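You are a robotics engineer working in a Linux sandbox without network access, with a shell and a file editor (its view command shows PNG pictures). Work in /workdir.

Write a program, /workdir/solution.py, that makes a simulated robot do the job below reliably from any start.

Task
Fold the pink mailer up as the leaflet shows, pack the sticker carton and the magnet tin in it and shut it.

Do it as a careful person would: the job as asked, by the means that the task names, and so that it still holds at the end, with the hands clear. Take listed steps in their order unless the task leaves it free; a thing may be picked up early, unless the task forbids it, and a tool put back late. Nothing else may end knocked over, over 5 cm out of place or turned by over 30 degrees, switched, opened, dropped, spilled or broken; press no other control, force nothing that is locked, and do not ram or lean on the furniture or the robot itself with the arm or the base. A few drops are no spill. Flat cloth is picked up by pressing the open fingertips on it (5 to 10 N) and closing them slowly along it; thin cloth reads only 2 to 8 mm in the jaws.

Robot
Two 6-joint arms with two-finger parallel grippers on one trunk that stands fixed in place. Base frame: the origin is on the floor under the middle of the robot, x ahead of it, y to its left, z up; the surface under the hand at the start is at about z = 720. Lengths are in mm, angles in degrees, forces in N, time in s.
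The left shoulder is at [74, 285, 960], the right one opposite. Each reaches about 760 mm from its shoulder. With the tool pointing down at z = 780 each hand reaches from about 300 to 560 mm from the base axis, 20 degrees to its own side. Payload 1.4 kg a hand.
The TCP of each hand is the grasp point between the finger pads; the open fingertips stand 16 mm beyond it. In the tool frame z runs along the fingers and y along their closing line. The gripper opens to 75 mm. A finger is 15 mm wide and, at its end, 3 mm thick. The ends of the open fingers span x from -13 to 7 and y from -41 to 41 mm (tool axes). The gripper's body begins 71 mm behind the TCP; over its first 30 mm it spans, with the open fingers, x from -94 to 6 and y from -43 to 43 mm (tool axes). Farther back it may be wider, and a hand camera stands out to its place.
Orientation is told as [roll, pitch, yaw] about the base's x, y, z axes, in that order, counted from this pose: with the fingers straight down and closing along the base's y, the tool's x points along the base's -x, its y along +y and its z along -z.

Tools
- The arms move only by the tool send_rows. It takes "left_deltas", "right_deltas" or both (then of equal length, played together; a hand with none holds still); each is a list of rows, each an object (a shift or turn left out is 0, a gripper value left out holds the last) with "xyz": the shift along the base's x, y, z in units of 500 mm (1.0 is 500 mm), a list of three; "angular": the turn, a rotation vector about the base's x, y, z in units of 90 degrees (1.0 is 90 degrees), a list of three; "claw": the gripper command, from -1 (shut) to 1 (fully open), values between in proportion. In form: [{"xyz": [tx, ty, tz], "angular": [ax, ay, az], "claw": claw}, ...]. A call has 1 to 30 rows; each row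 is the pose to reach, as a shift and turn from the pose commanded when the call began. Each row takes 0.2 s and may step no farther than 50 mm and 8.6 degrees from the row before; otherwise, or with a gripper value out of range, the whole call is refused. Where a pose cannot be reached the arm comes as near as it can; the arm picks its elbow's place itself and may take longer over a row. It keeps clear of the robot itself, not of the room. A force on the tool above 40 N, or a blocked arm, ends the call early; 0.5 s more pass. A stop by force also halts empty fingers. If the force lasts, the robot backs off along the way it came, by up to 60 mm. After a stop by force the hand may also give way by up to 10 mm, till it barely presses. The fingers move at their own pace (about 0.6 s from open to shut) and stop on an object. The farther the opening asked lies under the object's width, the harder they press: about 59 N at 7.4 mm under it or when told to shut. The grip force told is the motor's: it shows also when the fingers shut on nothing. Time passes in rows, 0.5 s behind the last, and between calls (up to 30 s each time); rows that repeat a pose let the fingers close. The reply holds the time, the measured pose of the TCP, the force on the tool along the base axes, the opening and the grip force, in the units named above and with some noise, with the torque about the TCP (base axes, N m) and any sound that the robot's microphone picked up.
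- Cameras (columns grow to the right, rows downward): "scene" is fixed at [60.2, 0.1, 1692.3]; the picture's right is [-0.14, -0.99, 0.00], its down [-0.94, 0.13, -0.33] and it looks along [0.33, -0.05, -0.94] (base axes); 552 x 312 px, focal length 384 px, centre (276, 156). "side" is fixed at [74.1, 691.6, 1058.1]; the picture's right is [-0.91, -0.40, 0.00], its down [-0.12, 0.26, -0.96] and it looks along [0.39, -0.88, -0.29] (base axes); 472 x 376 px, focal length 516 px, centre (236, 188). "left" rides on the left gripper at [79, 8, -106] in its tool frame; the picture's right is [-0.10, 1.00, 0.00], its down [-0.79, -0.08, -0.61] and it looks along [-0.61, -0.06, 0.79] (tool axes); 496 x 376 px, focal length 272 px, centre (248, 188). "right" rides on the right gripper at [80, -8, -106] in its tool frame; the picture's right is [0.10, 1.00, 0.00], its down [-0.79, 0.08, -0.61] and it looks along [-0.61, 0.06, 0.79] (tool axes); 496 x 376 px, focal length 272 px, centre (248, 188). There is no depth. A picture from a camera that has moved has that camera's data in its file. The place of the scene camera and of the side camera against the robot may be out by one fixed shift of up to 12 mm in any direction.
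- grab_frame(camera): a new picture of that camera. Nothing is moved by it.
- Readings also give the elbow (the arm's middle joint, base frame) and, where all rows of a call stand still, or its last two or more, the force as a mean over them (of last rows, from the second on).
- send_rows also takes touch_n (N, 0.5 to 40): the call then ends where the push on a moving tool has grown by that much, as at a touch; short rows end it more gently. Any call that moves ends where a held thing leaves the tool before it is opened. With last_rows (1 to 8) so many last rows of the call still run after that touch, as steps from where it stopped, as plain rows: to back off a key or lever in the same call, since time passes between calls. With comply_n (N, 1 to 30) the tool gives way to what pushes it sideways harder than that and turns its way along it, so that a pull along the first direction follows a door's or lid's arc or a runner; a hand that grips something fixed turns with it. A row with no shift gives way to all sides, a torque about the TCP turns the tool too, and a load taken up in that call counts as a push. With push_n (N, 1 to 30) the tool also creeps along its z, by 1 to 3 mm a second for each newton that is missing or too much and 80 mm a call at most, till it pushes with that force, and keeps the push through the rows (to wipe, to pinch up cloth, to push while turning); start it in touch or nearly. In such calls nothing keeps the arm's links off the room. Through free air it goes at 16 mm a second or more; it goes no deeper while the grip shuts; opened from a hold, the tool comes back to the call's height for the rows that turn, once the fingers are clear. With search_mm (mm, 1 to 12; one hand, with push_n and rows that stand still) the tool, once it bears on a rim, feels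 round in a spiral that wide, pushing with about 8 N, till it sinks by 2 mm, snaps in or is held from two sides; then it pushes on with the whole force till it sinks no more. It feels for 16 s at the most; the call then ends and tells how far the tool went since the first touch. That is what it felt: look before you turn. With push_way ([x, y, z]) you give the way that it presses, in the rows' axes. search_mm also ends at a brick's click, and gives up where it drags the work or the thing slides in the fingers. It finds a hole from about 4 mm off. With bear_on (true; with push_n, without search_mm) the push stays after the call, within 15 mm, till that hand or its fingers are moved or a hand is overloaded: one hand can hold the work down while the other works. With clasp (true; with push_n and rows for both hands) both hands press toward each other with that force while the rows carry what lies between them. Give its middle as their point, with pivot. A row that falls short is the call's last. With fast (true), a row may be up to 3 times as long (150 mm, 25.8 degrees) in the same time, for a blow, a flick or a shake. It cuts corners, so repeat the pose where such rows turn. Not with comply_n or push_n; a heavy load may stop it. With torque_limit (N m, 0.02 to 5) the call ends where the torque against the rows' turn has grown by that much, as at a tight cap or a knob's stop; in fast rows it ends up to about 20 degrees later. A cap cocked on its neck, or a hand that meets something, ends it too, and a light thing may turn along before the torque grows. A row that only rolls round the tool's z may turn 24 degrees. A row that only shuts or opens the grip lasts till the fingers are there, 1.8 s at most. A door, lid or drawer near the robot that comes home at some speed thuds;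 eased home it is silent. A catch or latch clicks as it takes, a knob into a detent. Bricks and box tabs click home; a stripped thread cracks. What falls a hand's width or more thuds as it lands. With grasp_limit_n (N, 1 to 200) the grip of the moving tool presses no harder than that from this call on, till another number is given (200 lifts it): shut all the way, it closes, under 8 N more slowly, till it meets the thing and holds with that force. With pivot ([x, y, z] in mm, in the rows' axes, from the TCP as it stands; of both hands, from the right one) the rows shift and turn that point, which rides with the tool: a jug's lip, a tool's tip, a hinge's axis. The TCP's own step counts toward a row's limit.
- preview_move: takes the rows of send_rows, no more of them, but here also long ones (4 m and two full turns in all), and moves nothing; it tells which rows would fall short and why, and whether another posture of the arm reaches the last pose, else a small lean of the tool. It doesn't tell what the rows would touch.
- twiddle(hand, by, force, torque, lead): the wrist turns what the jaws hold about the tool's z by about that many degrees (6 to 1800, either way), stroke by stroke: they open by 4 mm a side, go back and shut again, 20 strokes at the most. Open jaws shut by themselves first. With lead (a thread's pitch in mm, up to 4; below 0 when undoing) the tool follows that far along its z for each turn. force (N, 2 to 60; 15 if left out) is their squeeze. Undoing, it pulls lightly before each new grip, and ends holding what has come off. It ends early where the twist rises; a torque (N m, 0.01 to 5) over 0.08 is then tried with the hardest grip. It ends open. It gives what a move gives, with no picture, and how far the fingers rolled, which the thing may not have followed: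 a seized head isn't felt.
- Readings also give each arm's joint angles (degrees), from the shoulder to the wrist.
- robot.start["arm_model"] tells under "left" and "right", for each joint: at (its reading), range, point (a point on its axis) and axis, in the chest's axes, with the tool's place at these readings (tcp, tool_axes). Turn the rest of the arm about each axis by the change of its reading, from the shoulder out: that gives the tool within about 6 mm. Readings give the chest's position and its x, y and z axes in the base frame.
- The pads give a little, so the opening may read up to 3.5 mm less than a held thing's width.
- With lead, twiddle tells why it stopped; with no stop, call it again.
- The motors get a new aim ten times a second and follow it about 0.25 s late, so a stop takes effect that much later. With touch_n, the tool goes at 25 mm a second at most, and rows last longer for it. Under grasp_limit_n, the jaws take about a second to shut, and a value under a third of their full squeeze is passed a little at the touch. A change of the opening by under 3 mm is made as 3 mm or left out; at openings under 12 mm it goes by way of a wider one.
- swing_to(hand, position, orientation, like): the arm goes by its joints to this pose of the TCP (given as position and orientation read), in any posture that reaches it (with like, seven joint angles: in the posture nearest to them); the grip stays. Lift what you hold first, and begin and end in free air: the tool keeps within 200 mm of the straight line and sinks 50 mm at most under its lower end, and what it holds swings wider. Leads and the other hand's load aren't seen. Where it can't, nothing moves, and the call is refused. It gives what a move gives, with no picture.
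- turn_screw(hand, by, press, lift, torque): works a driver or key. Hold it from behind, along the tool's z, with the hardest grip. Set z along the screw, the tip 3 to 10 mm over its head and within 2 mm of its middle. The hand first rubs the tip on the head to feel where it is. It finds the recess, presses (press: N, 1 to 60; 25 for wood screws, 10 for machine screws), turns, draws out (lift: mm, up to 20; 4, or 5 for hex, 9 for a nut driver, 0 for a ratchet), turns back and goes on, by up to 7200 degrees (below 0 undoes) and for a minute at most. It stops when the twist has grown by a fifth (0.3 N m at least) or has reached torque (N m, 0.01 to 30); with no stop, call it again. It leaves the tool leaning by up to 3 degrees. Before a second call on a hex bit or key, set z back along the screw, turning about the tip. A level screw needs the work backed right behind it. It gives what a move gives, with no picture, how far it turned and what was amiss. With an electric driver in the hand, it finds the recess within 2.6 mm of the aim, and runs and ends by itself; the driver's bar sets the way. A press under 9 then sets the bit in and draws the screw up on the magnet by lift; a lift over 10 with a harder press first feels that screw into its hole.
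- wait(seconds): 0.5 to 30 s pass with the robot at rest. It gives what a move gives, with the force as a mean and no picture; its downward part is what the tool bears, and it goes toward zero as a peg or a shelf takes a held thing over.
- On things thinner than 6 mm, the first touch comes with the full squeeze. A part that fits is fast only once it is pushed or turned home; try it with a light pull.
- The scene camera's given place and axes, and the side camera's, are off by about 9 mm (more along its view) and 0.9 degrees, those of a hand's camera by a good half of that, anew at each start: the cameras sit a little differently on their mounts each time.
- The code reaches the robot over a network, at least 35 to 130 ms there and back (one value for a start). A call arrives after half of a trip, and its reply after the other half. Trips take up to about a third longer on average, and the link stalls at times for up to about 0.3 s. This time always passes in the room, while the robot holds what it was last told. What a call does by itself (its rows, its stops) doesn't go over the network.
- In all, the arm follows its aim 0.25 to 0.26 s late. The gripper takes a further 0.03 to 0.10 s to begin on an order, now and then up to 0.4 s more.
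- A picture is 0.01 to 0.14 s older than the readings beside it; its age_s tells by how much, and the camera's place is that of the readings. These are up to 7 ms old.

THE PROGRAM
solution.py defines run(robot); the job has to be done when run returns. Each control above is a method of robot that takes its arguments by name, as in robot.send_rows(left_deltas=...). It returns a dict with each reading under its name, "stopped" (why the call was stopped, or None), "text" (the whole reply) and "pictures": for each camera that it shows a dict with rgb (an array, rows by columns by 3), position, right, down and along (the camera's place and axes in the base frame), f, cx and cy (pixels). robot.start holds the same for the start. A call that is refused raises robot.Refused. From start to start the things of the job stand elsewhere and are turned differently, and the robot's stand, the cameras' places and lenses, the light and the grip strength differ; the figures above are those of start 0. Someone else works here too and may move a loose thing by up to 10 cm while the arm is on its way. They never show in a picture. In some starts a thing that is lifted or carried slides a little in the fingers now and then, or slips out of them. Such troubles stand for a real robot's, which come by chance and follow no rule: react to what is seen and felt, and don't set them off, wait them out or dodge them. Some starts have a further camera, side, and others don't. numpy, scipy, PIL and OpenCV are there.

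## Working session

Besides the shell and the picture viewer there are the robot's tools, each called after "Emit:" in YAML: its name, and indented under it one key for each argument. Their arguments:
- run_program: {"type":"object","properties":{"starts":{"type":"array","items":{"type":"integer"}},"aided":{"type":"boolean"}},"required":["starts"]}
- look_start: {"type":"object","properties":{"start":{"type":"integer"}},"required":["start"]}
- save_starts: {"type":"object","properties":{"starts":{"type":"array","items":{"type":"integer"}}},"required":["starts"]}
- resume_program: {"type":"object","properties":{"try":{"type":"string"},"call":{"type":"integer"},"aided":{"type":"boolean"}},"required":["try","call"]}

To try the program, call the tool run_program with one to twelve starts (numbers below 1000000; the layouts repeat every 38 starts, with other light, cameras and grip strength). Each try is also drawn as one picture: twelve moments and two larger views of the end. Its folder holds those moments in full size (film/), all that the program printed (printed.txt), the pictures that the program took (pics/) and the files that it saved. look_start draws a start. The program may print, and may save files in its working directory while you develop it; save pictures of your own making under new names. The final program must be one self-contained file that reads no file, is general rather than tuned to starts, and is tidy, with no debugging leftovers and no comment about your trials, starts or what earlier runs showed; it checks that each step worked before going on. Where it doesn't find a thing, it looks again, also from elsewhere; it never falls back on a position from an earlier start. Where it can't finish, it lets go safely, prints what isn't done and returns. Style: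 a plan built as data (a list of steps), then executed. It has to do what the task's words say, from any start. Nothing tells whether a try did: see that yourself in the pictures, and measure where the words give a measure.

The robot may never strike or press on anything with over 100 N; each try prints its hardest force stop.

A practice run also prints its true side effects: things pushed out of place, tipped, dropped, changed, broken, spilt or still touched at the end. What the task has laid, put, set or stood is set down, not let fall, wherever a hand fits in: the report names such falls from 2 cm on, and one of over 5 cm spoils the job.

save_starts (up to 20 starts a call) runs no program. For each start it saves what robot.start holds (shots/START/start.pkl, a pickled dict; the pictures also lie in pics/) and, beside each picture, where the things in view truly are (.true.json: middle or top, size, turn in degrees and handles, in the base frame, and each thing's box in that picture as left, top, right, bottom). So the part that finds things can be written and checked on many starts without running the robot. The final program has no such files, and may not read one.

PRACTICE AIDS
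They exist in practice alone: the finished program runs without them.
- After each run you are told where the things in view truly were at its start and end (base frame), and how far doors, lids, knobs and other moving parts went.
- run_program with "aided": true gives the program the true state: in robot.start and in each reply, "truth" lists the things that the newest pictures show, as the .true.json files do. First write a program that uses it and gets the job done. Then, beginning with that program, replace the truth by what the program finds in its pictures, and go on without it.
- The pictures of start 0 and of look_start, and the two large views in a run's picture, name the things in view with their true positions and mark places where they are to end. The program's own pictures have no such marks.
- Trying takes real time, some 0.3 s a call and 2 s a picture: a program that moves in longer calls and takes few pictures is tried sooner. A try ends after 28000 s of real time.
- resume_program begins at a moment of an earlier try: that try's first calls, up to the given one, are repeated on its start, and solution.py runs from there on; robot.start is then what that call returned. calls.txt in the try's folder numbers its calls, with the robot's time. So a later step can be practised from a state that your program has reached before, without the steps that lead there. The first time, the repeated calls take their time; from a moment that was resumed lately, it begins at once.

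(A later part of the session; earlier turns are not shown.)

```bash
cd /workdir && cat src/50_job.py && cat src/60_folding.py
```

```text
# ---------------------------------------------------------------- keeping track and keeping clear

BEAM_X, BEAM_TOP = 160.0, 875.0
CARD_GRID = np.array([(x, y, CARD / 2) for x in np.arange(-216, 217, 12.0) for y in np.arange(-114, 280, 12.0)])
CARD_PANEL = np.concatenate([panel_at(CARD_GRID[:, :2]).astype(int) - 1, RIM_PANEL[::3]])
CARD_GRID = np.vstack([CARD_GRID, RIM_POINT[::3] + CARD / 2 * UP])[CARD_PANEL >= 0]
CARD_PANEL = CARD_PANEL[CARD_PANEL >= 0]


def card_points(mailer):
    return placed(np.array(list(mailer.frames().values())), CARD_PANEL, CARD_GRID)


def gap(balls, others):
    return (cdist(balls[:, :3], others[:, :3]) - balls[:, 3:] - others[:, 3]).min()


def beam_gap(balls):
    hand = balls[:len(HAND_BALLS) + 2 * len(FINGER_BALLS)]
    return (np.hypot(np.maximum(hand[:, 0] - BEAM_X, 0), np.maximum(hand[:, 2] - BEAM_TOP, 0)) - hand[:, 3]).min()


def other(hand):
    return HANDS[1 - HANDS.index(hand)]


class Job:
    """The robot and what it knows of the things on the table."""

    def __init__(self, robot):
        self.rig = Rig(robot)
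        self.arms = self.rig.arms
        self.mailer = None

    def obstacles(self):
        if self.mailer is None:
            return np.zeros((1, 4))
        return np.pad(card_points(self.mailer), ((0, 0), (0, 1)), constant_values=3)

    def room(self, hand, pose, width, obstacles):
        balls = self.arms[hand].balls(pose, width)
        return min(gap(balls, obstacles), beam_gap(balls) + 10, (balls[:, 2] - balls[:, 3]).min() - TABLE_Z)

    def route(self, hand, goal, width):
        """The shortest of some ways by the joints to a pose that keeps clear of everything."""
        arm = self.arms[hand]
        obstacles = np.vstack([self.obstacles(), self.arms[other(hand)].balls()])
        start, width = arm.aim, max(width, arm.opening)
        needed = min(20, self.room(hand, start, width, obstacles) - 2, self.room(hand, goal, width, obstacles) - 2)

        def ways_out(pose):
            shifts = [(0, 0, 70), (0, 0, 150), (-30, 0, 220), -80 * pose[:3, 2], (0, 110 * arm.side, 60), (-60, 60 * arm.side, 60)]
            return [[]] + [[via] for via in (shifted(pose, shift) for shift in shifts) if arm.margin(via) > 0]

        def length(poses):
            return sum(np.linalg.norm(b[:3, 3] - a[:3, 3]) + 20 for a, b in zip([start] + poses, poses))

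        routes = [first + middle + last + [goal] for first in ways_out(start) for last in ways_out(goal)
                  for middle in ([], [shifted(PARKED[hand], (0, 0, 60))])]
        best = (-np.inf, None)
        for poses in sorted(routes, key=length):
            joints = [arm.joints_for(pose) for pose in [start] + poses]
            least = np.inf
            for q in (a + share * (b - a) for a, b in zip(joints, joints[1:]) for share in np.arange(1, 13) / 12):
                least = min(least, self.room(hand, arm.at_joints(q), width, obstacles))
                if least < best[0]:
                    break
            if least >= needed:
                return poses
            if least > best[0]:
                best = (least, poses)
        print("tight route", hand, best[0], needed)
        return best[1]

    def go(self, hand, pose, width=None):
        """Takes a hand through free air to a pose."""
        arm = self.arms[hand]
        width = arm.opening if width is None else width
        if arm.margin(pose) < -3:
            raise Trouble(f"the {hand} hand cannot reach")
        if np.any(np.array(apart(arm.aim, pose)) > 0.5) or width != arm.opening:
            if self.rig.travel(hand, self.route(hand, pose, width), width):
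                raise Trouble(f"the {hand} hand met something on its way")

    def watch(self, hand, target=None):
        """Takes a hand to where its camera looks at the mailer from its own side."""
        arm = self.arms[hand]
        target = apply(self.mailer.place, (0, 15, 40)) if target is None else target
        obstacles = np.vstack([self.obstacles(), self.arms[other(hand)].balls()])
        for distance in range(340, 560, 25):
            for ahead in (0.15, 0.4, -0.1, 0.7):
                pose = tool_at(target, (ahead, -0.75 * arm.side, -1), np.array([-1.0, 0.3 * arm.side, 0]))
                eye = target - distance * pose[:3, :3] @ unit([-0.35, 0, 0.94])
                pose = shifted(pose, eye - apply(pose, arm.mount[:3, 3]))
                if arm.margin(pose) > 5 and self.room(hand, pose, FULL_WIDTH, obstacles) > 45:
                    return self.go(hand, pose)
        return self.go(hand, PARKED[hand])

    def track(self, cameras=("scene", "left", "right"), choices=None, loose=None):
        """Looks at the mailer, and takes over its place and the best of some choices of angles."""
        for hand in HANDS:
            if hand in cameras:
                self.watch(hand)
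        pictures = [self.rig.look(name) for name in cameras]
        loose = {name: 3.0 for name, angle in self.mailer.angles.items() if angle} | (loose or {})
        fits = []
        for reach, turns in ((0, None), (40, np.arange(-15, 16, 3)), (140, np.arange(-60, 61, 4))):
            guess = search_mailer(pictures[0], self.mailer, reach, turns) if reach else self.mailer
            for group in choices or []:
                guess = scan_creases(pictures, guess, group)
            fits.append(Fit(pictures, guess, loose=loose))
            if fits[-1].share() > 0.7:
                break
        fit = max(fits, key=Fit.share)
        self.mailer = fit.mailer
        return fit

# ---------------------------------------------------------------- strokes
# Strokes are told in the mailer's frame, mirrored so that x points to one chosen end of it. An attitude is how far
# the wrist leans toward that end and toward the front, and how far the camera is turned from the front to that end.

NO_FORCE = np.zeros(3)
Key = namedtuple("Key", "tip attitude width force", defaults=(0.0, NO_FORCE))
END = {"left": -1, "right": 1}
OUT, BACK = np.array([1.0, 0.0, 0.0]), np.array([0.0, 1.0, 0.0])


def ray(way, angle, length=1.0, toward=UP):
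    """A way turned toward another, square to it, by an angle."""
    return length * (np.cos(np.radians(angle)) * way + np.sin(np.radians(angle)) * toward)


def ways_of(lean, pitch, roll):
    """The ways in which the fingers and the camera point."""
    return np.array([-np.tan(np.radians(lean)), np.tan(np.radians(pitch)), -1]), ray(-BACK, roll, 1, OUT)


def across(way, lean):
    """The attitude in which the fingers close along a way and the wrist leans that way."""
    return lean * way[0], -lean * way[1], 90 * abs(way[1])


class Hand:
    """One hand at work on the mailer as it lies now."""

    def __init__(self, job, name, end=None):
        self.job, self.rig, self.name, self.arm = job, job.rig, name, job.arms[name]
        self.mirror = np.array([end or END[name], 1, 1])

    def pose(self, key, place=None):
        ways = key.attitude if len(key.attitude) == 2 else ways_of(*key.attitude)
        return (self.job.mailer.place if place is None else place) @ tool_at(*(self.mirror * np.array([key.tip, *ways])))

    @property
    def tip(self):
        return self.mirror * apply(inverse(self.job.mailer.place), self.arm.tip)

    @property
    def push(self):
        return self.mirror * (self.arm.push() @ self.job.mailer.place[:3, :3])

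    def stroke(self, keys, step=10.0, **options):
        axes = self.job.mailer.place[:3, :3] * self.mirror
        path = [(self.arm.pressing(self.pose(key), axes @ key.force), key.width) for key in keys]
        if self.rig.move({self.name: path}, step=step, **options):
            raise Trouble(f"the {self.name} hand was stopped")

    def follow(self, keys, most=6.0):
        """Goes through some poses one by one, each time with the force that the last one took."""
        for key in keys:
            force = self.push
            self.stroke([key._replace(force=key.force + force * min(1, most / (np.linalg.norm(force) + 1e-6)))])

    def reach(self, key, back=45.0):
        """Comes to a pose in free air along the fingers."""
        pose = self.pose(key)
        self.job.go(self.name, shifted(pose, -back * pose[:3, 2]), key.width)
        self.stroke([key], 15)
        self.rig.settle({self.name: pose}, 1.5)

    def set_down(self, key):
        """Sets the fingertips down and keeps them pressed there."""
        free = key._replace(force=NO_FORCE)
        self.reach(free._replace(tip=key.tip + 10 * UP), 40)
        self.stroke([free._replace(tip=key.tip - 3 * UP), key], 6)

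    def withdraw(self, back=70.0, width=None):
        """Stops pressing and draws the fingers straight back."""
        pose = self.arm.pose
        if width is not None:
            self.rig.move({self.name: [pose]}, step=15)
            self.grip(width)
        self.rig.move({self.name: [pose, shifted(pose, -back * pose[:3, 2])]}, step=15)

    def grip(self, width, **options):
        self.rig.move({self.name: [(self.arm.aim, width)]}, hold=2, **options)

    def sweep(self, crease, way, end, radius, lean, most=22.0):
        """Pushes a flap round its crease with the fingertips, leading them by the force it takes. Tells how far it got."""
        angle = -90.0
        for _ in range(30):
            offset = self.tip - crease
            angle, last = (np.degrees(np.arctan2(offset @ UP, offset @ way)) + 60) % 360 - 60, angle
            force = max(0.0, self.push @ ray(way, angle + 90))
            if angle > end - 2 or force > most:
                break
            lead, more = (14, 0.5) if angle > last + 7 else (7, 2.5)
            self.stroke([Key(crease + ray(way, a, radius(a)), across(way, lean(a)), 0, ray(way, a + 82, force + more))
                         for a in np.linspace(angle, min(angle + lead, end + 2), 3)[1:]], 8)
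        return angle

    def rock(self, crease, way, length):
        """Raises a flat flap a little: one finger stands beside its crease, the other takes its edge, and the hand rocks."""
        def key(angle, span, width=0.0, force=27.0):
            inner = crease + (length - min(span, 71)) * way
            return Key(inner + ray(way, angle, span / 2), across(way, -angle), width, -force * UP)

        self.set_down(key(-3, FULL_WIDTH, FULL_WIDTH))
        self.stroke([key(-3, 69)], hold=4, grasp_limit_n=16)
        for angle in (8, 16, 24, 31):
            self.stroke([key(angle, 67)], 6, swing=4)
        self.stroke([key(31, 68, FULL_WIDTH, 8)], hold=2, grasp_limit_n=200)
        self.stroke([Key(key(31, 68).tip + 8 * way + rise * UP, across(way, lean), FULL_WIDTH)
                     for rise, lean in ((25, -25), (55, -5))], 30)

    def slip_under(self, crease, way, length, lean):
        """Slides the shut fingers along the table under the edge of a flap that is raised a little."""
        self.reach(Key(crease + (length + 16) * way + 10 * UP, across(way, lean)), 35)
        self.stroke([Key(crease + (length + out) * way + CARD / 2 * UP, across(way, lean)) for out in (11, -14)], 7)


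# ---------------------------------------------------------------- folding

def ramp(*points):
    return lambda angle: np.interp(angle, *zip(*points))


def hold(hand, tip, way, lean, against):
    """Holds the mailer down against a hand that works on a flap lying that way."""
    hand.set_down(Key(tip + CARD * UP, across(-way, lean), 0, against * way - 28 * UP))


def lay_over(hand, crease, way, lean):
    """Pushes a wall over till it lies nearly flat on the floor, so that it springs back to upright."""
    hand.sweep(crease, way, 166, ramp((0, 50), (60, 45)), lean, most=24)
    hand.stroke([Key(crease + ray(way, angle, 45), across(way, lean(angle))) for angle in range(160, 50, -20)], 9)


def raise_front(job, holder, worker):
    crease, way = np.array([25, -FLOOR_Y, 0]), -BACK
    worker.rock(crease, way, WALL)
    job.mailer = job.mailer.but({"front": 15.0})
    hold(holder, np.array([25, 28, 0]), way, 30, 3)
    worker.slip_under(crease, way, WALL, 50)
    lay_over(worker, crease, way, ramp((20, 50), (80, 38)))
    job.mailer = job.mailer.but({"front": 90.0, "left front ear": -42.0, "right front ear": -42.0})
    worker.withdraw()
    holder.withdraw()


def raise_back(job, holder, worker):
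    crease, way, attitude = np.array([25, FLOOR_Y, 0]), BACK, across(BACK, 45)
    worker.rock(np.array([25, TUCK_Y, 0]), way, TUCK_END - TUCK_Y)
    job.mailer = job.mailer.but({"tuck": 15.0})
    hold(holder, np.array([25, -16, 0]), way, 15, 6)
    worker.slip_under(crease, way, TUCK_END - FLOOR_Y - 3, 45)
    worker.sweep(crease, way, 95, ramp((0, 200), (30, 190), (60, 165)), ramp((0, 45)))
    worker.stroke([Key(crease + ray(way, angle, radius), attitude) for angle, radius in ((60, 165), (25, 165), (10, 110))], 20)
    worker.stroke([Key(crease + ray(way, 15, 50), attitude)], 15)
    lay_over(worker, crease, way, ramp((0, 45)))
    worker.stroke([Key(crease + out * way + 25 * UP, attitude) for out in (110, 200)], 20)
    job.mailer = job.mailer.but({"back": 85.0, "lid": -30.0})
    holder.withdraw(90)


def hold_floor(holder):
    holder.set_down(Key(np.array([42, -12, CARD]), (0, 18, 0), 30, -25 * UP))


def hold_beside(holder):
    holder.set_down(Key(np.array([30, -12, CARD]), (12, 18, 0), 0, -2 * OUT - 27 * UP))


def fold_ear(job, hand, wall):
    """Pushes an ear round, low down so that its wall is not tilted, till it lies nearly against the wall."""
    name, away = f"{hand.name} {wall} ear", BACK if wall == "back" else -BACK
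    hinge = EAR_X * OUT + FLOOR_Y * away + ray(away, job.mailer.angles[wall], 14)

    def key(angle, force=0.0, off=7.0, radius=38.0):
        attitudes = ((50, 0, 0), (50, 30, -25), (32, 40, 25)) if wall == "back" else ((45, 15, 20), (45, 10, -20), (45, 10, -20))
        attitude = [np.interp(angle, (0, 90, 160), column) for column in zip(*attitudes)]
        push = ray(OUT, angle + 90, 1, -away)
        return Key(hinge + ray(OUT, angle, radius, -away) - off * push, attitude, 0, force * push)

    splay = (EAR_END - EAR_X) * np.sin(np.radians(max(0, -job.mailer.angles[name])))
    outside = key(0, off=splay + 25, radius=27)
    hand.reach(outside if wall == "back" else outside._replace(attitude=(38, 10, 80)))
    hand.stroke([key(0, 0.5, 15, 30)] + [key(angle, 0.5 + angle / 100) for angle in range(16, 161, 16)])
    hand.stroke([key(angle) for angle in (140, 120, 100, 80, 60)] + [key(55, off=35)], 15)
    job.mailer = job.mailer.but({name: 85.0})


def hold_ear(job, holder):
    """Takes a back ear, stands the back wall upright with it and presses the mailer down."""
    angle, crease = job.mailer.angles[f"{holder.name} back ear"], FLOOR_Y * BACK + CARD / 2 * UP

    def key(wall, width, force=NO_FORCE, lean=0.0):
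        tip = turn(OUT, wall - 90) @ (EAR_X * OUT + ray(OUT, angle, 34, -BACK) + CARD / 2 * UP)
        return Key(crease + tip, (lean, wall - 70, 90 - angle), width, force)

    wall = min(job.mailer.angles["back"], 86)
    holder.reach(key(wall, 26), 70)
    holder.stroke([key(wall, 0.5)], hold=3)
    holder.stroke([key(90, 0.5, -3 * UP), key(90, 0.5, -18 * UP, -3)], 6, swing=4)
    job.mailer = job.mailer.but({"back": 90.0})


def cup(outer, roll, radius, slack=0.0, width=None, lean=None, force=NO_FORCE):
    """The key with one fingertip on the side's inner wall and the other behind its outer wall, or at a width and lean."""
    inner = FLOOR_X * OUT + ray(OUT, outer, WALL) + ray(OUT, outer + np.clip(roll - 20, 0, 90), INNER_X - TOP_X)
    inner += ray(OUT, outer + roll, radius) + ray(OUT, outer + roll - 90, CARD / 2) + CARD / 2 * UP
    if width is None:
        span = (FLOOR_X + CARD / 2) * OUT + ray(OUT, outer, min(27, inner[2] - 2)) - inner
        width, lean = np.linalg.norm(span) + slack, np.degrees(np.arctan2(-span[2], span[0]))
    return Key(inner + ray(OUT, -lean, width / 2), (lean, 12, 0), width, force)


def peel(hand, crease, way, length):
    """Creases a flat flap by the friction of the shut fingertips on its edge, so that it stays raised a little."""
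    attitude = across(way, 4)
    hand.set_down(Key(crease + (length + 11) * way, attitude, 0, -5 * UP))
    edge = crease + (length + 2.5) * way
    hand.stroke([Key(edge, attitude, 0, force) for force in (-3 * way - 5 * UP, -8 * way - 5 * UP, -8 * way)], 7)
    for angles in ((5, 10, 18), (28, 38), (48, 58)):
        hand.stroke([Key(crease + ray(way, angle, length + 2.5), attitude, 0, ray(way, angle, -9) + ray(way, angle + 90, 1.5))
                     for angle in angles], 7)
    hand.stroke([Key(crease + ray(way, angle, length + out), attitude) for angle, out in ((56, 6), (40, 22))], 12)


def roll_side(job, hand):
    """Raises a side's outer wall, rolls its inner wall over the ears and presses the tabs into their slots."""
    def astride(width, height, down=0.0):
        return Key(np.array([FLOOR_X + CARD / 2 - width / 2, 0, height]), (0, 12, 0), width, -down * UP)

    peel(hand, (TOP_X + INNER_X) / 2 * OUT, OUT, 61)
    job.mailer = job.mailer.but({f"{hand.name} top": 15.0, f"{hand.name} inner": 15.0})
    hand.slip_under((TOP_X + INNER_X) / 2 * OUT, OUT, 61, 50)
    hand.stroke([cup(8, 30, 34, 0, 0, 50, -OUT), cup(25, 30, 32, 0, 0, 50, -2 * OUT)])
    hand.follow([cup(50, 35, 29, 0, 0, 52), cup(68, 40, 26, 0, 30, 55), cup(80, 45, 26, 0, 55, 55), cup(86, 60, 29, 0, 68, 55)]
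                + [cup(*values) for values in ((87, 75, 33, 6), (87, 90, 37, 4), (87, 105, 41), (88, 120, 44), (89, 135, 47),
                                               (90, 150, 48))])
    hand.stroke([astride(32, 15, 3)])
    hand.stroke([astride(14, 15)._replace(width=32)])
    hand.grip(7.3)
    if hand.arm.width < 8.0:
        return hand.withdraw(68, 20)
    clicks = job.rig.clicks
    for down in (10, 16, 21, 26, 31):
        hand.stroke([astride(9.5, 8, down)._replace(width=7.3)])
        if job.rig.clicks > clicks or hand.tip[2] < 4:
            break
    hand.withdraw(68, 20)
    if job.rig.clicks > clicks:
        hand.set_down(Key(np.array([88.5, 0, 63]), (0, 12, 0), 0, -20 * UP))
        hand.withdraw(30)
        job.mailer = job.mailer.but({f"{hand.name} {part}": 90.0 for part in ("outer", "top", "inner")})


def lid_axes(job, angle=None):
    """The middle of the lid's hinge, the way from there along the lid, and the way its inside faces."""
    back, lid = job.mailer.angles["back"], job.mailer.angles["lid"] if angle is None else angle
    return FLOOR_Y * BACK + CARD / 2 * UP + ray(BACK, back, WALL), ray(BACK, back + lid), ray(BACK, back + lid + 90)


def hold_front(job, holder, goal):
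    """Takes the front wall, sets the mailer to a place with it and presses it down there."""
    mailer, front = job.mailer, job.mailer.angles["front"]
    key = Key(40 * OUT - FLOOR_Y * BACK + ray(-BACK, front, 39), (42, 85 - front, 90), 0.5)
    holder.reach(key._replace(width=36), 55)
    holder.grip(0.5)
    job.rig.move({holder.name: [holder.pose(key, between(mailer.place, goal, share)) for share in np.linspace(0, 1, 9)[1:]]},
                 step=15, swing=6)
    job.mailer = mailer.but(place=goal)
    job.rig.settle({holder.name: holder.pose(key)}, 1.5)
    holder.stroke([key._replace(force=-15 * UP)], 6)


def fold_tuck(job, hand):
    """Takes the tuck flap from the side and turns it over, letting the lid give way backward."""
    def key(lid, tuck, width=0.5):
        hinge, along, inward = lid_axes(job, lid)
        radial = ray(along, tuck, 1, inward)
        return Key(hinge + (TUCK_Y - LID_Y) * along + 27 * radial + 52 * OUT,
                   (-ray(radial, 60, 1, OUT), ray(radial, 150, 1, OUT)), width)

    lid, tuck = job.mailer.angles["lid"], job.mailer.angles["tuck"]
    hand.reach(key(lid, tuck, 40), 50)
    hand.grip(0.5)
    for angles in np.linspace((lid, tuck), (-55, 130), 7)[1:]:
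        hand.stroke([key(*angles)], 12, swing=6)
    hand.stroke([key(*angles) for angles in np.linspace((-55, 130), (-15, 70), 5)[1:]], 12, swing=6)
    job.mailer = job.mailer.but({"lid": -25.0, "tuck": 70.0})
    hand.withdraw(60, 30)


def fold_wing(job, hand, most=118):
    """Takes a wing by its edge and turns it in."""
    def key(angle, width=0.5):
        radial = ray(OUT, angle, 1, inward)
        slant = np.interp(angle, (0, 90), (20, 10))
        return Key(hinge + 60 * along + WING_X * OUT + 25 * radial,
                   (-ray(radial, slant, 1, along), -ray(radial, slant + 90, 1, along)), width)

    hinge, along, inward = lid_axes(job)
    name = f"{hand.name} wing"
    hand.reach(key(job.mailer.angles[name], 36), 50)
    hand.grip(0.5)
    for angles in np.linspace(job.mailer.angles[name], most, 9)[1:].reshape(-1, 2):
        hand.stroke([key(angle) for angle in angles], 12, swing=7)
    hand.stroke([key(angle) for angle in np.linspace(most, 62, 5)[1:]], 12, swing=7)
    job.mailer = job.mailer.but({name: 60.0})
    hand.withdraw(60, 30)


def flatten_wing(job, hand):
    """Pushes a half folded wing over with one finger while the other passes behind the lid, and squeezes it flat."""
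    def key(out, depth, width, push=0.0, lift=0.0):
        return Key(hinge + 52 * along + out * OUT + (depth - width / 2) * inward,
                   (-ray(OUT, 25, 1, along), -ray(OUT, 115, 1, along)), width, lift * inward - push * OUT)

    hinge, along, inward = lid_axes(job)
    name = f"{hand.name} wing"
    hand.reach(key(WING_X + 12 + 32 / np.tan(np.radians(job.mailer.angles[name])), 30, 52), 50)
    for values in ((95, 31, 52, 4, 1), (82, 31, 52, 6, 0.5), (68, 28, 46, 6), (56, 24, 36, 6), (46, 20, 28, 6)):
        hand.stroke([key(*values)])
    hand.grip(0.5)
    job.mailer = job.mailer.but({name: 90.0})
    hand.stroke([key(50, 50, 70)], hold=2)
    hand.stroke([key(120, 50, 70)], 15)


def hold_ridge(holder):
    """Holds the mailer down by the outer edge of a side wall, clear of the lid."""
    holder.set_down(Key(np.array([92.5, -5, 59]), (42, 10, 0), 9, -22 * UP))


def lid_key(job, lid, reach, lift, attitude, width=0.0, force=NO_FORCE, out=25.0):
    hinge, along, inward = lid_axes(job, lid)
    return Key(hinge + reach * along - lift * inward + out * OUT, attitude, width, force)
```

```bash
cd /workdir && cat src/20_vision.py && cat src/40_calibrate.py
```

```text
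# ---------------------------------------------------------------- pictures

MAP_SCALE, MAP_ORIGIN = 4.0, np.array([-240.0, -140.0])


def panel_map():
    """A picture of the flat blank that holds each panel's number, from 1."""
    numbers = np.zeros((int(440 * MAP_SCALE), int(480 * MAP_SCALE)), np.uint8)
    outlines = [(n, panel[3]) for n, panel in enumerate(PANELS.values(), 1)] + [(0, slot) for slot in SLOTS]
    for number, outline in outlines:
        cv2.fillPoly(numbers, [np.round((outline - MAP_ORIGIN) * MAP_SCALE).astype(np.int32)], number)
    return numbers


PANEL_MAP = panel_map()


def panel_at(xy):
    cells = np.round((xy - MAP_ORIGIN) * MAP_SCALE)
    cells = np.clip(np.nan_to_num(cells), 0, np.array(PANEL_MAP.shape[::-1]) - 1).astype(int)
    return PANEL_MAP[cells[..., 1], cells[..., 0]]


def rim_points(spacing=4.0):
    """Points on the panels' outlines: panel index, place, outward normal, and whether the card is cut there."""
    rows = []
    for index, outline in [(n, panel[3]) for n, panel in enumerate(PANELS.values())] + [(0, slot) for slot in SLOTS]:
        corners = np.array(outline, float)
        for a, b in zip(corners, np.roll(corners, -1, 0)):
            count = int(round(np.linalg.norm(b - a) / spacing))
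            for point in a + (b - a) * (np.arange(count)[:, None] + 0.5) / max(count, 1):
                for normal in (unit([a[1] - b[1], b[0] - a[0]]) * sign for sign in (1, -1)):
                    if panel_at(point - 0.8 * normal) == index + 1 != panel_at(point + 0.8 * normal):
                        rows.append((index, *point, 0, *normal, 0, panel_at(point + 0.8 * normal) == 0))
    rows = np.array(rows)
    return rows[:, 0].astype(int), rows[:, 1:4], rows[:, 4:7], rows[:, 7] > 0


RIM_PANEL, RIM_POINT, RIM_NORMAL, RIM_CUT = rim_points()


class Picture:
    """A picture with its camera, whose frame has x to the right, y down and z along the view."""

    def __init__(self, shot, level=None):
        self.rgb = np.asarray(shot["rgb"], np.float32)
        axes = np.column_stack([shot["right"], shot["down"], shot["along"]])
        self.camera = frame(Rotation.from_matrix(axes).as_matrix(), shot["position"])
        self.focal, self.centre = shot["f"], np.array([shot["cx"], shot["cy"]]) - 0.5
        self.pink = self.rgb @ np.float32([1, -2, 1])
        self.soft = cv2.GaussianBlur(self.rgb, (0, 0), 1)
        self.pinkness = self.soft @ np.float32([1, -2, 1]) / (self.soft.sum(2) + 60)
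        self.level = np.percentile(self.pinkness, 98.5) - 0.055 if level is None else level
        self.free = np.ones(self.pink.shape, np.float32)
        self.slack = (0.15, 0.7)

    @property
    def eye(self):
        return self.camera[:3, 3]

    def project(self, points, camera=None):
        local = apply(inverse(self.camera if camera is None else camera), points)
        return self.centre + self.focal * local[..., :2] / np.maximum(local[..., 2:], 1.0)

    def ray(self, pixel, camera=None):
        offset = (np.asarray(pixel, float) - self.centre) / self.focal
        rotation = (self.camera if camera is None else camera)[:3, :3]
        return np.concatenate([offset, np.ones_like(offset[..., :1])], -1) @ rotation.T

    def on_level(self, pixel, z):
        return to_level(self.eye, self.ray(pixel), z)

    def evidence(self):
        """1 where the mailer shows, -1 where the table or the room's floor does, 0 elsewhere."""
        pink = self.pinkness > self.level
        tinted = self.soft @ np.float32([1, 0, -1]) > 0.07 * self.soft.sum(2)
        return self.free * (pink.astype(np.float32) - (tinted & ~pink))

    def covered(self, outlines):
        mask = np.zeros(self.pink.shape, np.uint8)
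        for outline in outlines:
            cv2.fillPoly(mask, [np.clip(self.project(outline) * 8, -3e4, 3e4).astype(np.int32)], 1, shift=3)
        return mask


def to_level(eye, rays, z):
    return eye + rays * (z - eye[2]) / np.minimum(rays[..., 2:], -1e-3)


def sample(image, pixels):
    pixels = np.clip(pixels, -50, 5000).astype(np.float32)
    if pixels.ndim == 2:
        return sample(image, pixels[:, None])[:, 0]
    return cv2.remap(image, pixels[..., 0], pixels[..., 1], cv2.INTER_LINEAR, borderValue=0)


def from_above(picture, image, middle, cells, cell, z=TABLE_Z):
    """An image redrawn as a map of a level, with x along its rows and so many cells to each side of a middle."""
    x, y = np.meshgrid(*[middle[k] + np.arange(-cells, cells + 1) * cell for k in (0, 1)])
    return sample(image, picture.project(np.stack([x, y, np.full_like(x, z)], -1)))


def search_mailer(picture, mailer, reach, turns, cell=4.0):
    """The mailer at the place within a reach, and the turn, that fits a picture best."""
    half, spare = int(330 / cell), int(reach / cell)
    middle = mailer.place[:3, 3]
    evidence = from_above(picture, picture.evidence(), middle, half + spare, cell, TABLE_Z + CARD / 2)
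    best = (-np.inf, None)
    for yaw in yaw_of(mailer.place) + np.asarray(turns):
        shape = np.zeros((2 * half + 1,) * 2, np.float32)
        for outline in mailer.but(place=on_table(*middle[:2], yaw)).outlines():
            shadow = to_level(picture.eye, outline - picture.eye, TABLE_Z + CARD / 2) - middle
            cv2.fillPoly(shape, [np.clip(8 * (shadow[:, :2] / cell + half), -3e4, 3e4).astype(np.int32)], 1, shift=3)
        pattern = 1.5 * shape - 0.5 * cv2.dilate(shape, np.ones((9, 9)))
        _, score, _, corner = cv2.minMaxLoc(cv2.matchTemplate(evidence, pattern, cv2.TM_CCORR))
        if score > best[0]:
            best = (score, on_table(*(middle[:2] + (np.array(corner) - spare) * cell), yaw))
    return mailer.but(place=best[1])


def scan_creases(pictures, mailer, choices):
    """The mailer with the best of some choices of angles, by how it covers what is pink."""
    evidences = [picture.evidence() for picture in pictures]

    def score(angles):
        outlines = mailer.but(angles).outlines()
        return sum(cv2.sumElems(evidence * picture.covered(outlines))[0] for picture, evidence in zip(pictures, evidences))

    return mailer.but(max(choices, key=score))


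def find_steps(picture, pixels, normals, radius):
    """Along each normal, how far off the pink ends and how sharply (0 where it can't be seen)."""
    if not len(pixels):
        return np.zeros(0), np.zeros(0)
    steps = np.arange(-radius - 2.5, radius + 3, 0.5)
    lines = pixels[:, None] + steps[None, :, None] * normals[:, None]
    profile = sample(picture.pink, lines)
    along = normals[:, None, ::-1] * [1, -1]
    profile = (profile + sample(picture.pink, lines + along) + sample(picture.pink, lines - along)) / 3
    kernel = np.float32([[0.5, 1, 1, 0.7, 0, -0.7, -1, -1, -0.5]]) / 3.2
    drop = cv2.filter2D(profile, -1, kernel)
    drop[cv2.erode(sample(picture.free, lines), np.ones((1, 9))) < 0.99] = 0
    weighted = drop * (1 - 0.3 * (steps / (radius + 2.5)) ** 2)
    peak = np.argmax(weighted[:, 4:-4], 1) + 4
    a, b, c = (drop[np.arange(len(peak)), peak + k] for k in (-1, 0, 1))
    offset = steps[peak] + 0.25 * np.clip((a - c) / np.minimum(a - 2 * b + c, -1e-3), -2, 2)
    return offset, np.where((b >= a) & (b >= c) & (a > 0) & (c > 0), b, 0)


def nearest_card(frames, eye, rays):
    """How many ray lengths from an eye each ray first meets the mailer."""
    nearest = np.full(len(rays), np.inf)
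    for number, f in enumerate(frames, 1):
        origin, ways = apply(inverse(f), eye), rays @ f[:3, :3]
        lengths = (CARD * (origin[2] > 0) - origin[2]) / np.where(np.abs(ways[:, 2]) < 1e-9, 1e-9, ways[:, 2])
        hit = (lengths > 0) & (panel_at(origin[:2] + lengths[:, None] * ways[:, :2]) == number)
        nearest = np.where(hit, np.minimum(nearest, lengths), nearest)
    return nearest


def placed(frames, panels, points):
    return np.einsum("nij,nj->ni", frames[panels, :3, :3], points) + frames[panels, :3, 3]


def visible_rim(picture, camera, frames):
    """The rim points at which a picture should show the end of the pink: panel, point, pixel, outward normal."""
    eye = camera[:3, 3]
    upper = np.array([apply(inverse(f), eye)[2] > 0 for f in frames])[RIM_PANEL]
    points = RIM_POINT + np.outer(upper, CARD * UP)
    spots = placed(frames, RIM_PANEL, points)
    pixels = picture.project(spots, camera)

    def moved(step):
        return picture.project(placed(frames, RIM_PANEL, points + step), camera) - pixels

    normals = moved(np.cross(UP, RIM_NORMAL))[:, ::-1] * [1, -1]
    normals /= np.linalg.norm(normals, axis=1, keepdims=True) + 1e-9
    breadth = (moved(-20 * RIM_NORMAL) * normals).sum(1)
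    normals *= -np.sign(breadth)[:, None]
    cut_shows = RIM_CUT & ((moved(np.outer(1 - 2 * upper, CARD * UP)) * normals).sum(1) > 1.3)
    clear = np.isinf(nearest_card(frames, eye, picture.ray(pixels + 2.5 * normals, camera)))
    seen = nearest_card(frames, eye, spots - eye) > 1 - 4 / np.linalg.norm(spots - eye, axis=1)
    keep = seen & (clear | cut_shows) & (np.abs(breadth) > 3) & (sample(picture.free, pixels) > 0.99)
    keep &= (spots - eye) @ camera[:3, 2] > 30
    return RIM_PANEL[keep], points[keep], pixels[keep], normals[keep]


class Fit:
    """The mailer fitted to the pink's edges in some pictures, from a guess and how far that may be off."""

    def __init__(self, pictures, guess, slack=(8.0, 3.0), loose=None, radii=(8, 6, 4, 3, 2)):
        self.pictures, self.guess, self.loose = pictures, guess, loose or {}
        self.spread = np.concatenate([(slack[0], slack[0], slack[1]), list(self.loose.values())]
                                     + [np.repeat(picture.slack, 3) for picture in pictures])
        x = np.zeros(len(self.spread))
        for radius in radii:
            self.match(x, radius)
            result = least_squares(self.misfit, x, loss="cauchy", f_scale=max(0.7, radius / 4), max_nfev=5)
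            x = result.x
        self.mailer, self.cameras = self.state(x)
        self.doubt = dict(zip(["x", "y", "yaw", *self.loose],
                              2 * self.spread * np.sqrt(np.diag(np.linalg.pinv(result.jac.T @ result.jac)))))
        fitting = np.concatenate([mark[0] for mark in self.marks])[np.abs(result.fun[:-len(x)]) < 1.2]
        self.found = np.bincount(fitting, minlength=len(NAMES))

    def state(self, x):
        values = x * self.spread
        angles = {name: self.guess.angles[name] + value for name, value in zip(self.loose, values[3:])}
        twists = values[3 + len(self.loose):].reshape(-1, 6)
        return (self.guess.but(angles, self.guess.place @ twist([0, 0, values[2], *values[:2], 0])),
                [picture.camera @ twist(t) for picture, t in zip(self.pictures, twists)])

    def match(self, x, radius):
        mailer, cameras = self.state(x)
        frames = np.array(list(mailer.frames().values()))
        self.marks, self.expected = [], np.zeros(len(NAMES), int)
        for picture, camera in zip(self.pictures, cameras):
            panels, points, pixels, normals = visible_rim(picture, camera, frames)
            self.expected += np.bincount(panels, minlength=len(NAMES))
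            offset, strength = find_steps(picture, pixels, normals, radius)
            good = strength > max(6.0, 0.25 * np.percentile(np.append(strength, 0), 95))
            self.marks.append((panels[good], points[good], (pixels + offset[:, None] * normals)[good], normals[good]))

    def misfit(self, x):
        mailer, cameras = self.state(x)
        frames = np.array(list(mailer.frames().values()))
        errors = [((picture.project(placed(frames, panels, points), camera) - pixels) * normals).sum(1)
                  for picture, camera, (panels, points, pixels, normals) in zip(self.pictures, cameras, self.marks)]
        return np.concatenate(errors + [0.5 * x])

    def share(self, names=NAMES):
        """How much of the edges that should show of some panels was found."""
        indices = [NAMES.index(name) for name in names]
        return self.found[indices].sum() / (self.expected[indices].sum() + 3)


# A finger's sections, from its tip back: tool z, least and most tool x, thickness.
FINGER = np.array([(16, -5, 6.5, 2.5), (-4, -22, 6.5, 5), (-24, -38, 6.5, 12), (-40, -56, 6.5, 20), (-60, -92, 6.5, 28)])
GRIPPER_BODY = np.array([(x, y, z) for x in (-94, 7) for y in (-65, 65) for z in (-60, -72)], float)


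def finger_section(section, side, width):
    z, x0, x1, thick = section
    return [(x, side * (width / 2 + y), z) for x in (x0, x1) for y in (0, thick)]


def hide_gripper(picture, tool, width, margin):
    """Marks the part of a picture that a gripper covers as not free."""
    parts = [GRIPPER_BODY] + [np.array(finger_section(a, side, width) + finger_section(b, side, width))
                              for a, b in zip(FINGER, FINGER[1:]) for side in (-1, 1)]
    covered = np.zeros(picture.free.shape, np.uint8)
    for part in parts:
        corners = np.clip(picture.project(apply(tool, part)), -2000, 2000)
        cv2.fillConvexPoly(covered, cv2.convexHull(corners.astype(np.int32)), 1)
    picture.free[cv2.dilate(covered, np.ones((2 * margin + 1,) * 2)) > 0] = 0


def hide_balls(picture, balls):
    ring = np.column_stack([np.cos(np.arange(12) * np.pi / 6), np.sin(np.arange(12) * np.pi / 6)])
    outlines = []
    for ball in balls:
        if (ball[:3] - picture.eye) @ picture.camera[:3, 2] > 1.5 * ball[3]:
            across = np.linalg.svd((ball[:3] - picture.eye)[None])[2][1:]
            outlines.append(ball[:3] + (ball[3] + 3) * ring @ across)
    picture.free[picture.covered(outlines) > 0] = 0


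FINGERTIP_MARK = np.array([5.3, 39.7, 16.0])


def find_fingertips(picture, tool):
    """The pixels of the two open fingers' foremost points, or None."""
    grey = cv2.GaussianBlur(picture.rgb.max(2), (0, 0), 0.7)
    found = []
    for side in (-1, 1):
        u, v = np.round(picture.project(apply(tool, FINGERTIP_MARK * [1, side, 1]))).astype(int)
        patch = cv2.resize(grey[v - 35:v + 60, u - 45:u + 45], None, fx=4, fy=4, interpolation=cv2.INTER_LINEAR)
        dark, light = np.percentile(patch[-60:], 15), np.percentile(patch[:120], 30)
        _, labels, stats, _ = cv2.connectedComponentsWithStats((patch < (dark + light) / 2).astype(np.uint8))
        if light < 1.6 * dark or len(stats) < 2:
            return None
        rows, columns = np.nonzero(labels == 1 + np.argmax(stats[1:, cv2.CC_STAT_AREA]))
        top = rows < rows.min() + 8
        if rows.min() < 8 or np.ptp(columns[top]) > 45:
            return None
        found.append(np.array([u - 45 + columns[top].mean() / 4 - 0.375, v - 35 + rows.min() / 4 - 0.5]))
    return np.array(found)

# ---------------------------------------------------------------- calibration

BLANK_MIDDLE = np.array([0.0, 60.0, CARD])
PARKED = {"left": tool_at(np.array([290.0, 380.0, 930.0]), -UP, (-1, 0, 0)),
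          "right": tool_at(np.array([290.0, -380.0, 930.0]), -UP, (-1, 0, 0))}


def viewpoints(arm, target):
    """Poses of different lean and roll from which the hand's camera looks at a point."""
    heading = np.degrees(np.arctan2(target[1] - 300 * arm.side, target[0] - 60))
    poses = []
    for lean, sway, roll in ((10, 0, 0), (5, 20, 55), (25, 20, -10), (25, -20, 10), (5, -20, -55)):
        for extra in range(0, 40, 5):
            rotation = spin(2, heading) @ spin(1, -lean - extra) @ spin(0, sway) @ TOOL_DOWN @ spin(2, roll)
            camera = target - rotation @ unit([-0.33, 0, 0.94]) * (270 + extra)
            pose = frame(rotation, camera - rotation @ arm.mount[:3, 3])
            if arm.margin(pose) > 10 and pose[0, 3] > 240:
                poses.append(pose)
                break
    return poses


def fit_arms(rig, views, tips, place):
    """Fits joint offsets, camera mounts and the blank's place to outline and fingertip sightings."""
    mounts = {name: arm.mount for name, arm in rig.arms.items()}
    spread = np.array([0.35, 0.35, 0.4, 2.5, 2.5, 2.5, 0.35, 0.35, 0.35, 4, 4, 4, 4, 4, 2.5])
    marks = FINGERTIP_MARK * [[1, -1, 1], [1, 1, 1]]

    def adopt(x):
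        for k, (name, arm) in enumerate(rig.arms.items()):
            part = x[15 * k:15 * k + 15] * spread
            arm.offsets, arm.mount, arm.shift = part[:6], mounts[name] @ twist(part[6:12]), np.zeros(3)
            usual = shifted(PARKED[name], (30, -180 * arm.side, 0))
            arm.shift = part[12:] - (arm.as_true(usual) - usual)[:3, 3]
        return place @ twist([0, 0, x[30], x[31], x[32], 0])

    def misfit(x):
        blank = adopt(x)
        errors = [x[:30]]
        for name, reading, picture, points, pixels in views:
            camera = rig.arms[name].as_true(reading) @ rig.arms[name].mount
            errors.append((picture.project(apply(blank, points), camera) - pixels).ravel() / 1.5)
        for name, (picture, pixels) in tips.items():
            errors.append((picture.project(marks, rig.arms[name].mount) - pixels).ravel() / 0.5)
        return np.concatenate(errors)

    result = least_squares(misfit, least_squares(misfit, np.zeros(33)).x, loss="soft_l1")
    return adopt(result.x), float(np.sqrt(np.mean(result.fun ** 2)))


def sight_blank(picture, guess):
    """The camera's place from which the flat blank looks as in a picture, or None; it may be some degrees off."""
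    picture.slack = (4.0, 20.0)
    rough = search_mailer(picture, guess, 70, np.arange(-9, 10, 3))
    fits = []
    for start, radii in ((rough, (16, 12, 8, 5, 3, 2)), (rough, (28, 20, 12, 8, 5, 3, 2)), (guess, (28, 20, 12, 8, 5, 3, 2))):
        fits.append(Fit([picture], start, (8.0, 3.0), radii=radii))
        if fits[-1].share() > 0.6:
            break
    fit = max(fits, key=Fit.share)
    return fit if fit.share() > 0.5 and fit.found.sum() > 75 else None


def pink_level(fit):
    """The pinkness halfway between the fitted blank and what lies round it."""
    picture = fit.pictures[0]
    picture.camera = fit.cameras[0]
    inside = picture.covered(fit.mailer.outlines())
    around = cv2.dilate(inside, np.ones((25, 25))) - inside
    return np.mean([np.median(picture.pinkness[mask * picture.free > 0]) for mask in (inside, around)])


def calibrate(rig, guess):
    """Looks at the flat blank from several sides with each hand, and so learns the arms and the cameras."""
    views, tips = [], {}
    for name, arm in rig.arms.items():
        sightings = []
        for pose in viewpoints(arm, apply(guess.place, BLANK_MIDDLE)):
            rig.travel(name, [pose], FULL_WIDTH)
            picture = rig.look(name)
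            hide_gripper(picture, arm.pose, arm.width, 18)
            sightings.append(find_fingertips(picture, arm.pose))
            fit = sight_blank(picture, guess)
            if fit is not None:
                points = fit.marks[0][1][np.linspace(0, len(fit.marks[0][1]) - 1, 12).astype(int)]
                views.append((name, arm.reading, picture, points,
                              picture.project(apply(fit.mailer.place, points), fit.cameras[0])))
                rig.levels[name] = pink_level(fit)
        sightings = [pixels for pixels in sightings if pixels is not None]
        if sum(view[0] == name for view in views) < 3 or not sightings:
            raise Trouble(f"the {name} camera does not make out the blank")
        tips[name] = (picture, np.median(sightings, 0))
        rig.travel(name, [PARKED[name]], FULL_WIDTH)
    place, misfit = fit_arms(rig, views, tips, guess.place)
    print("calibrated", len(views), round(misfit, 2))
    picture = rig.look("scene")
    picture.slack, told = (0.9, 10.0), picture.camera
    fit = Fit([picture], Mailer(place), (0.1, 0.03), radii=(12, 8, 5, 3, 2))
    rig.scene_fix = fit.cameras[0] @ inverse(told) @ rig.scene_fix
    rig.levels["scene"] = pink_level(fit)
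    print("scene", fit.share(), rig.levels)
    return Mailer(place)
```

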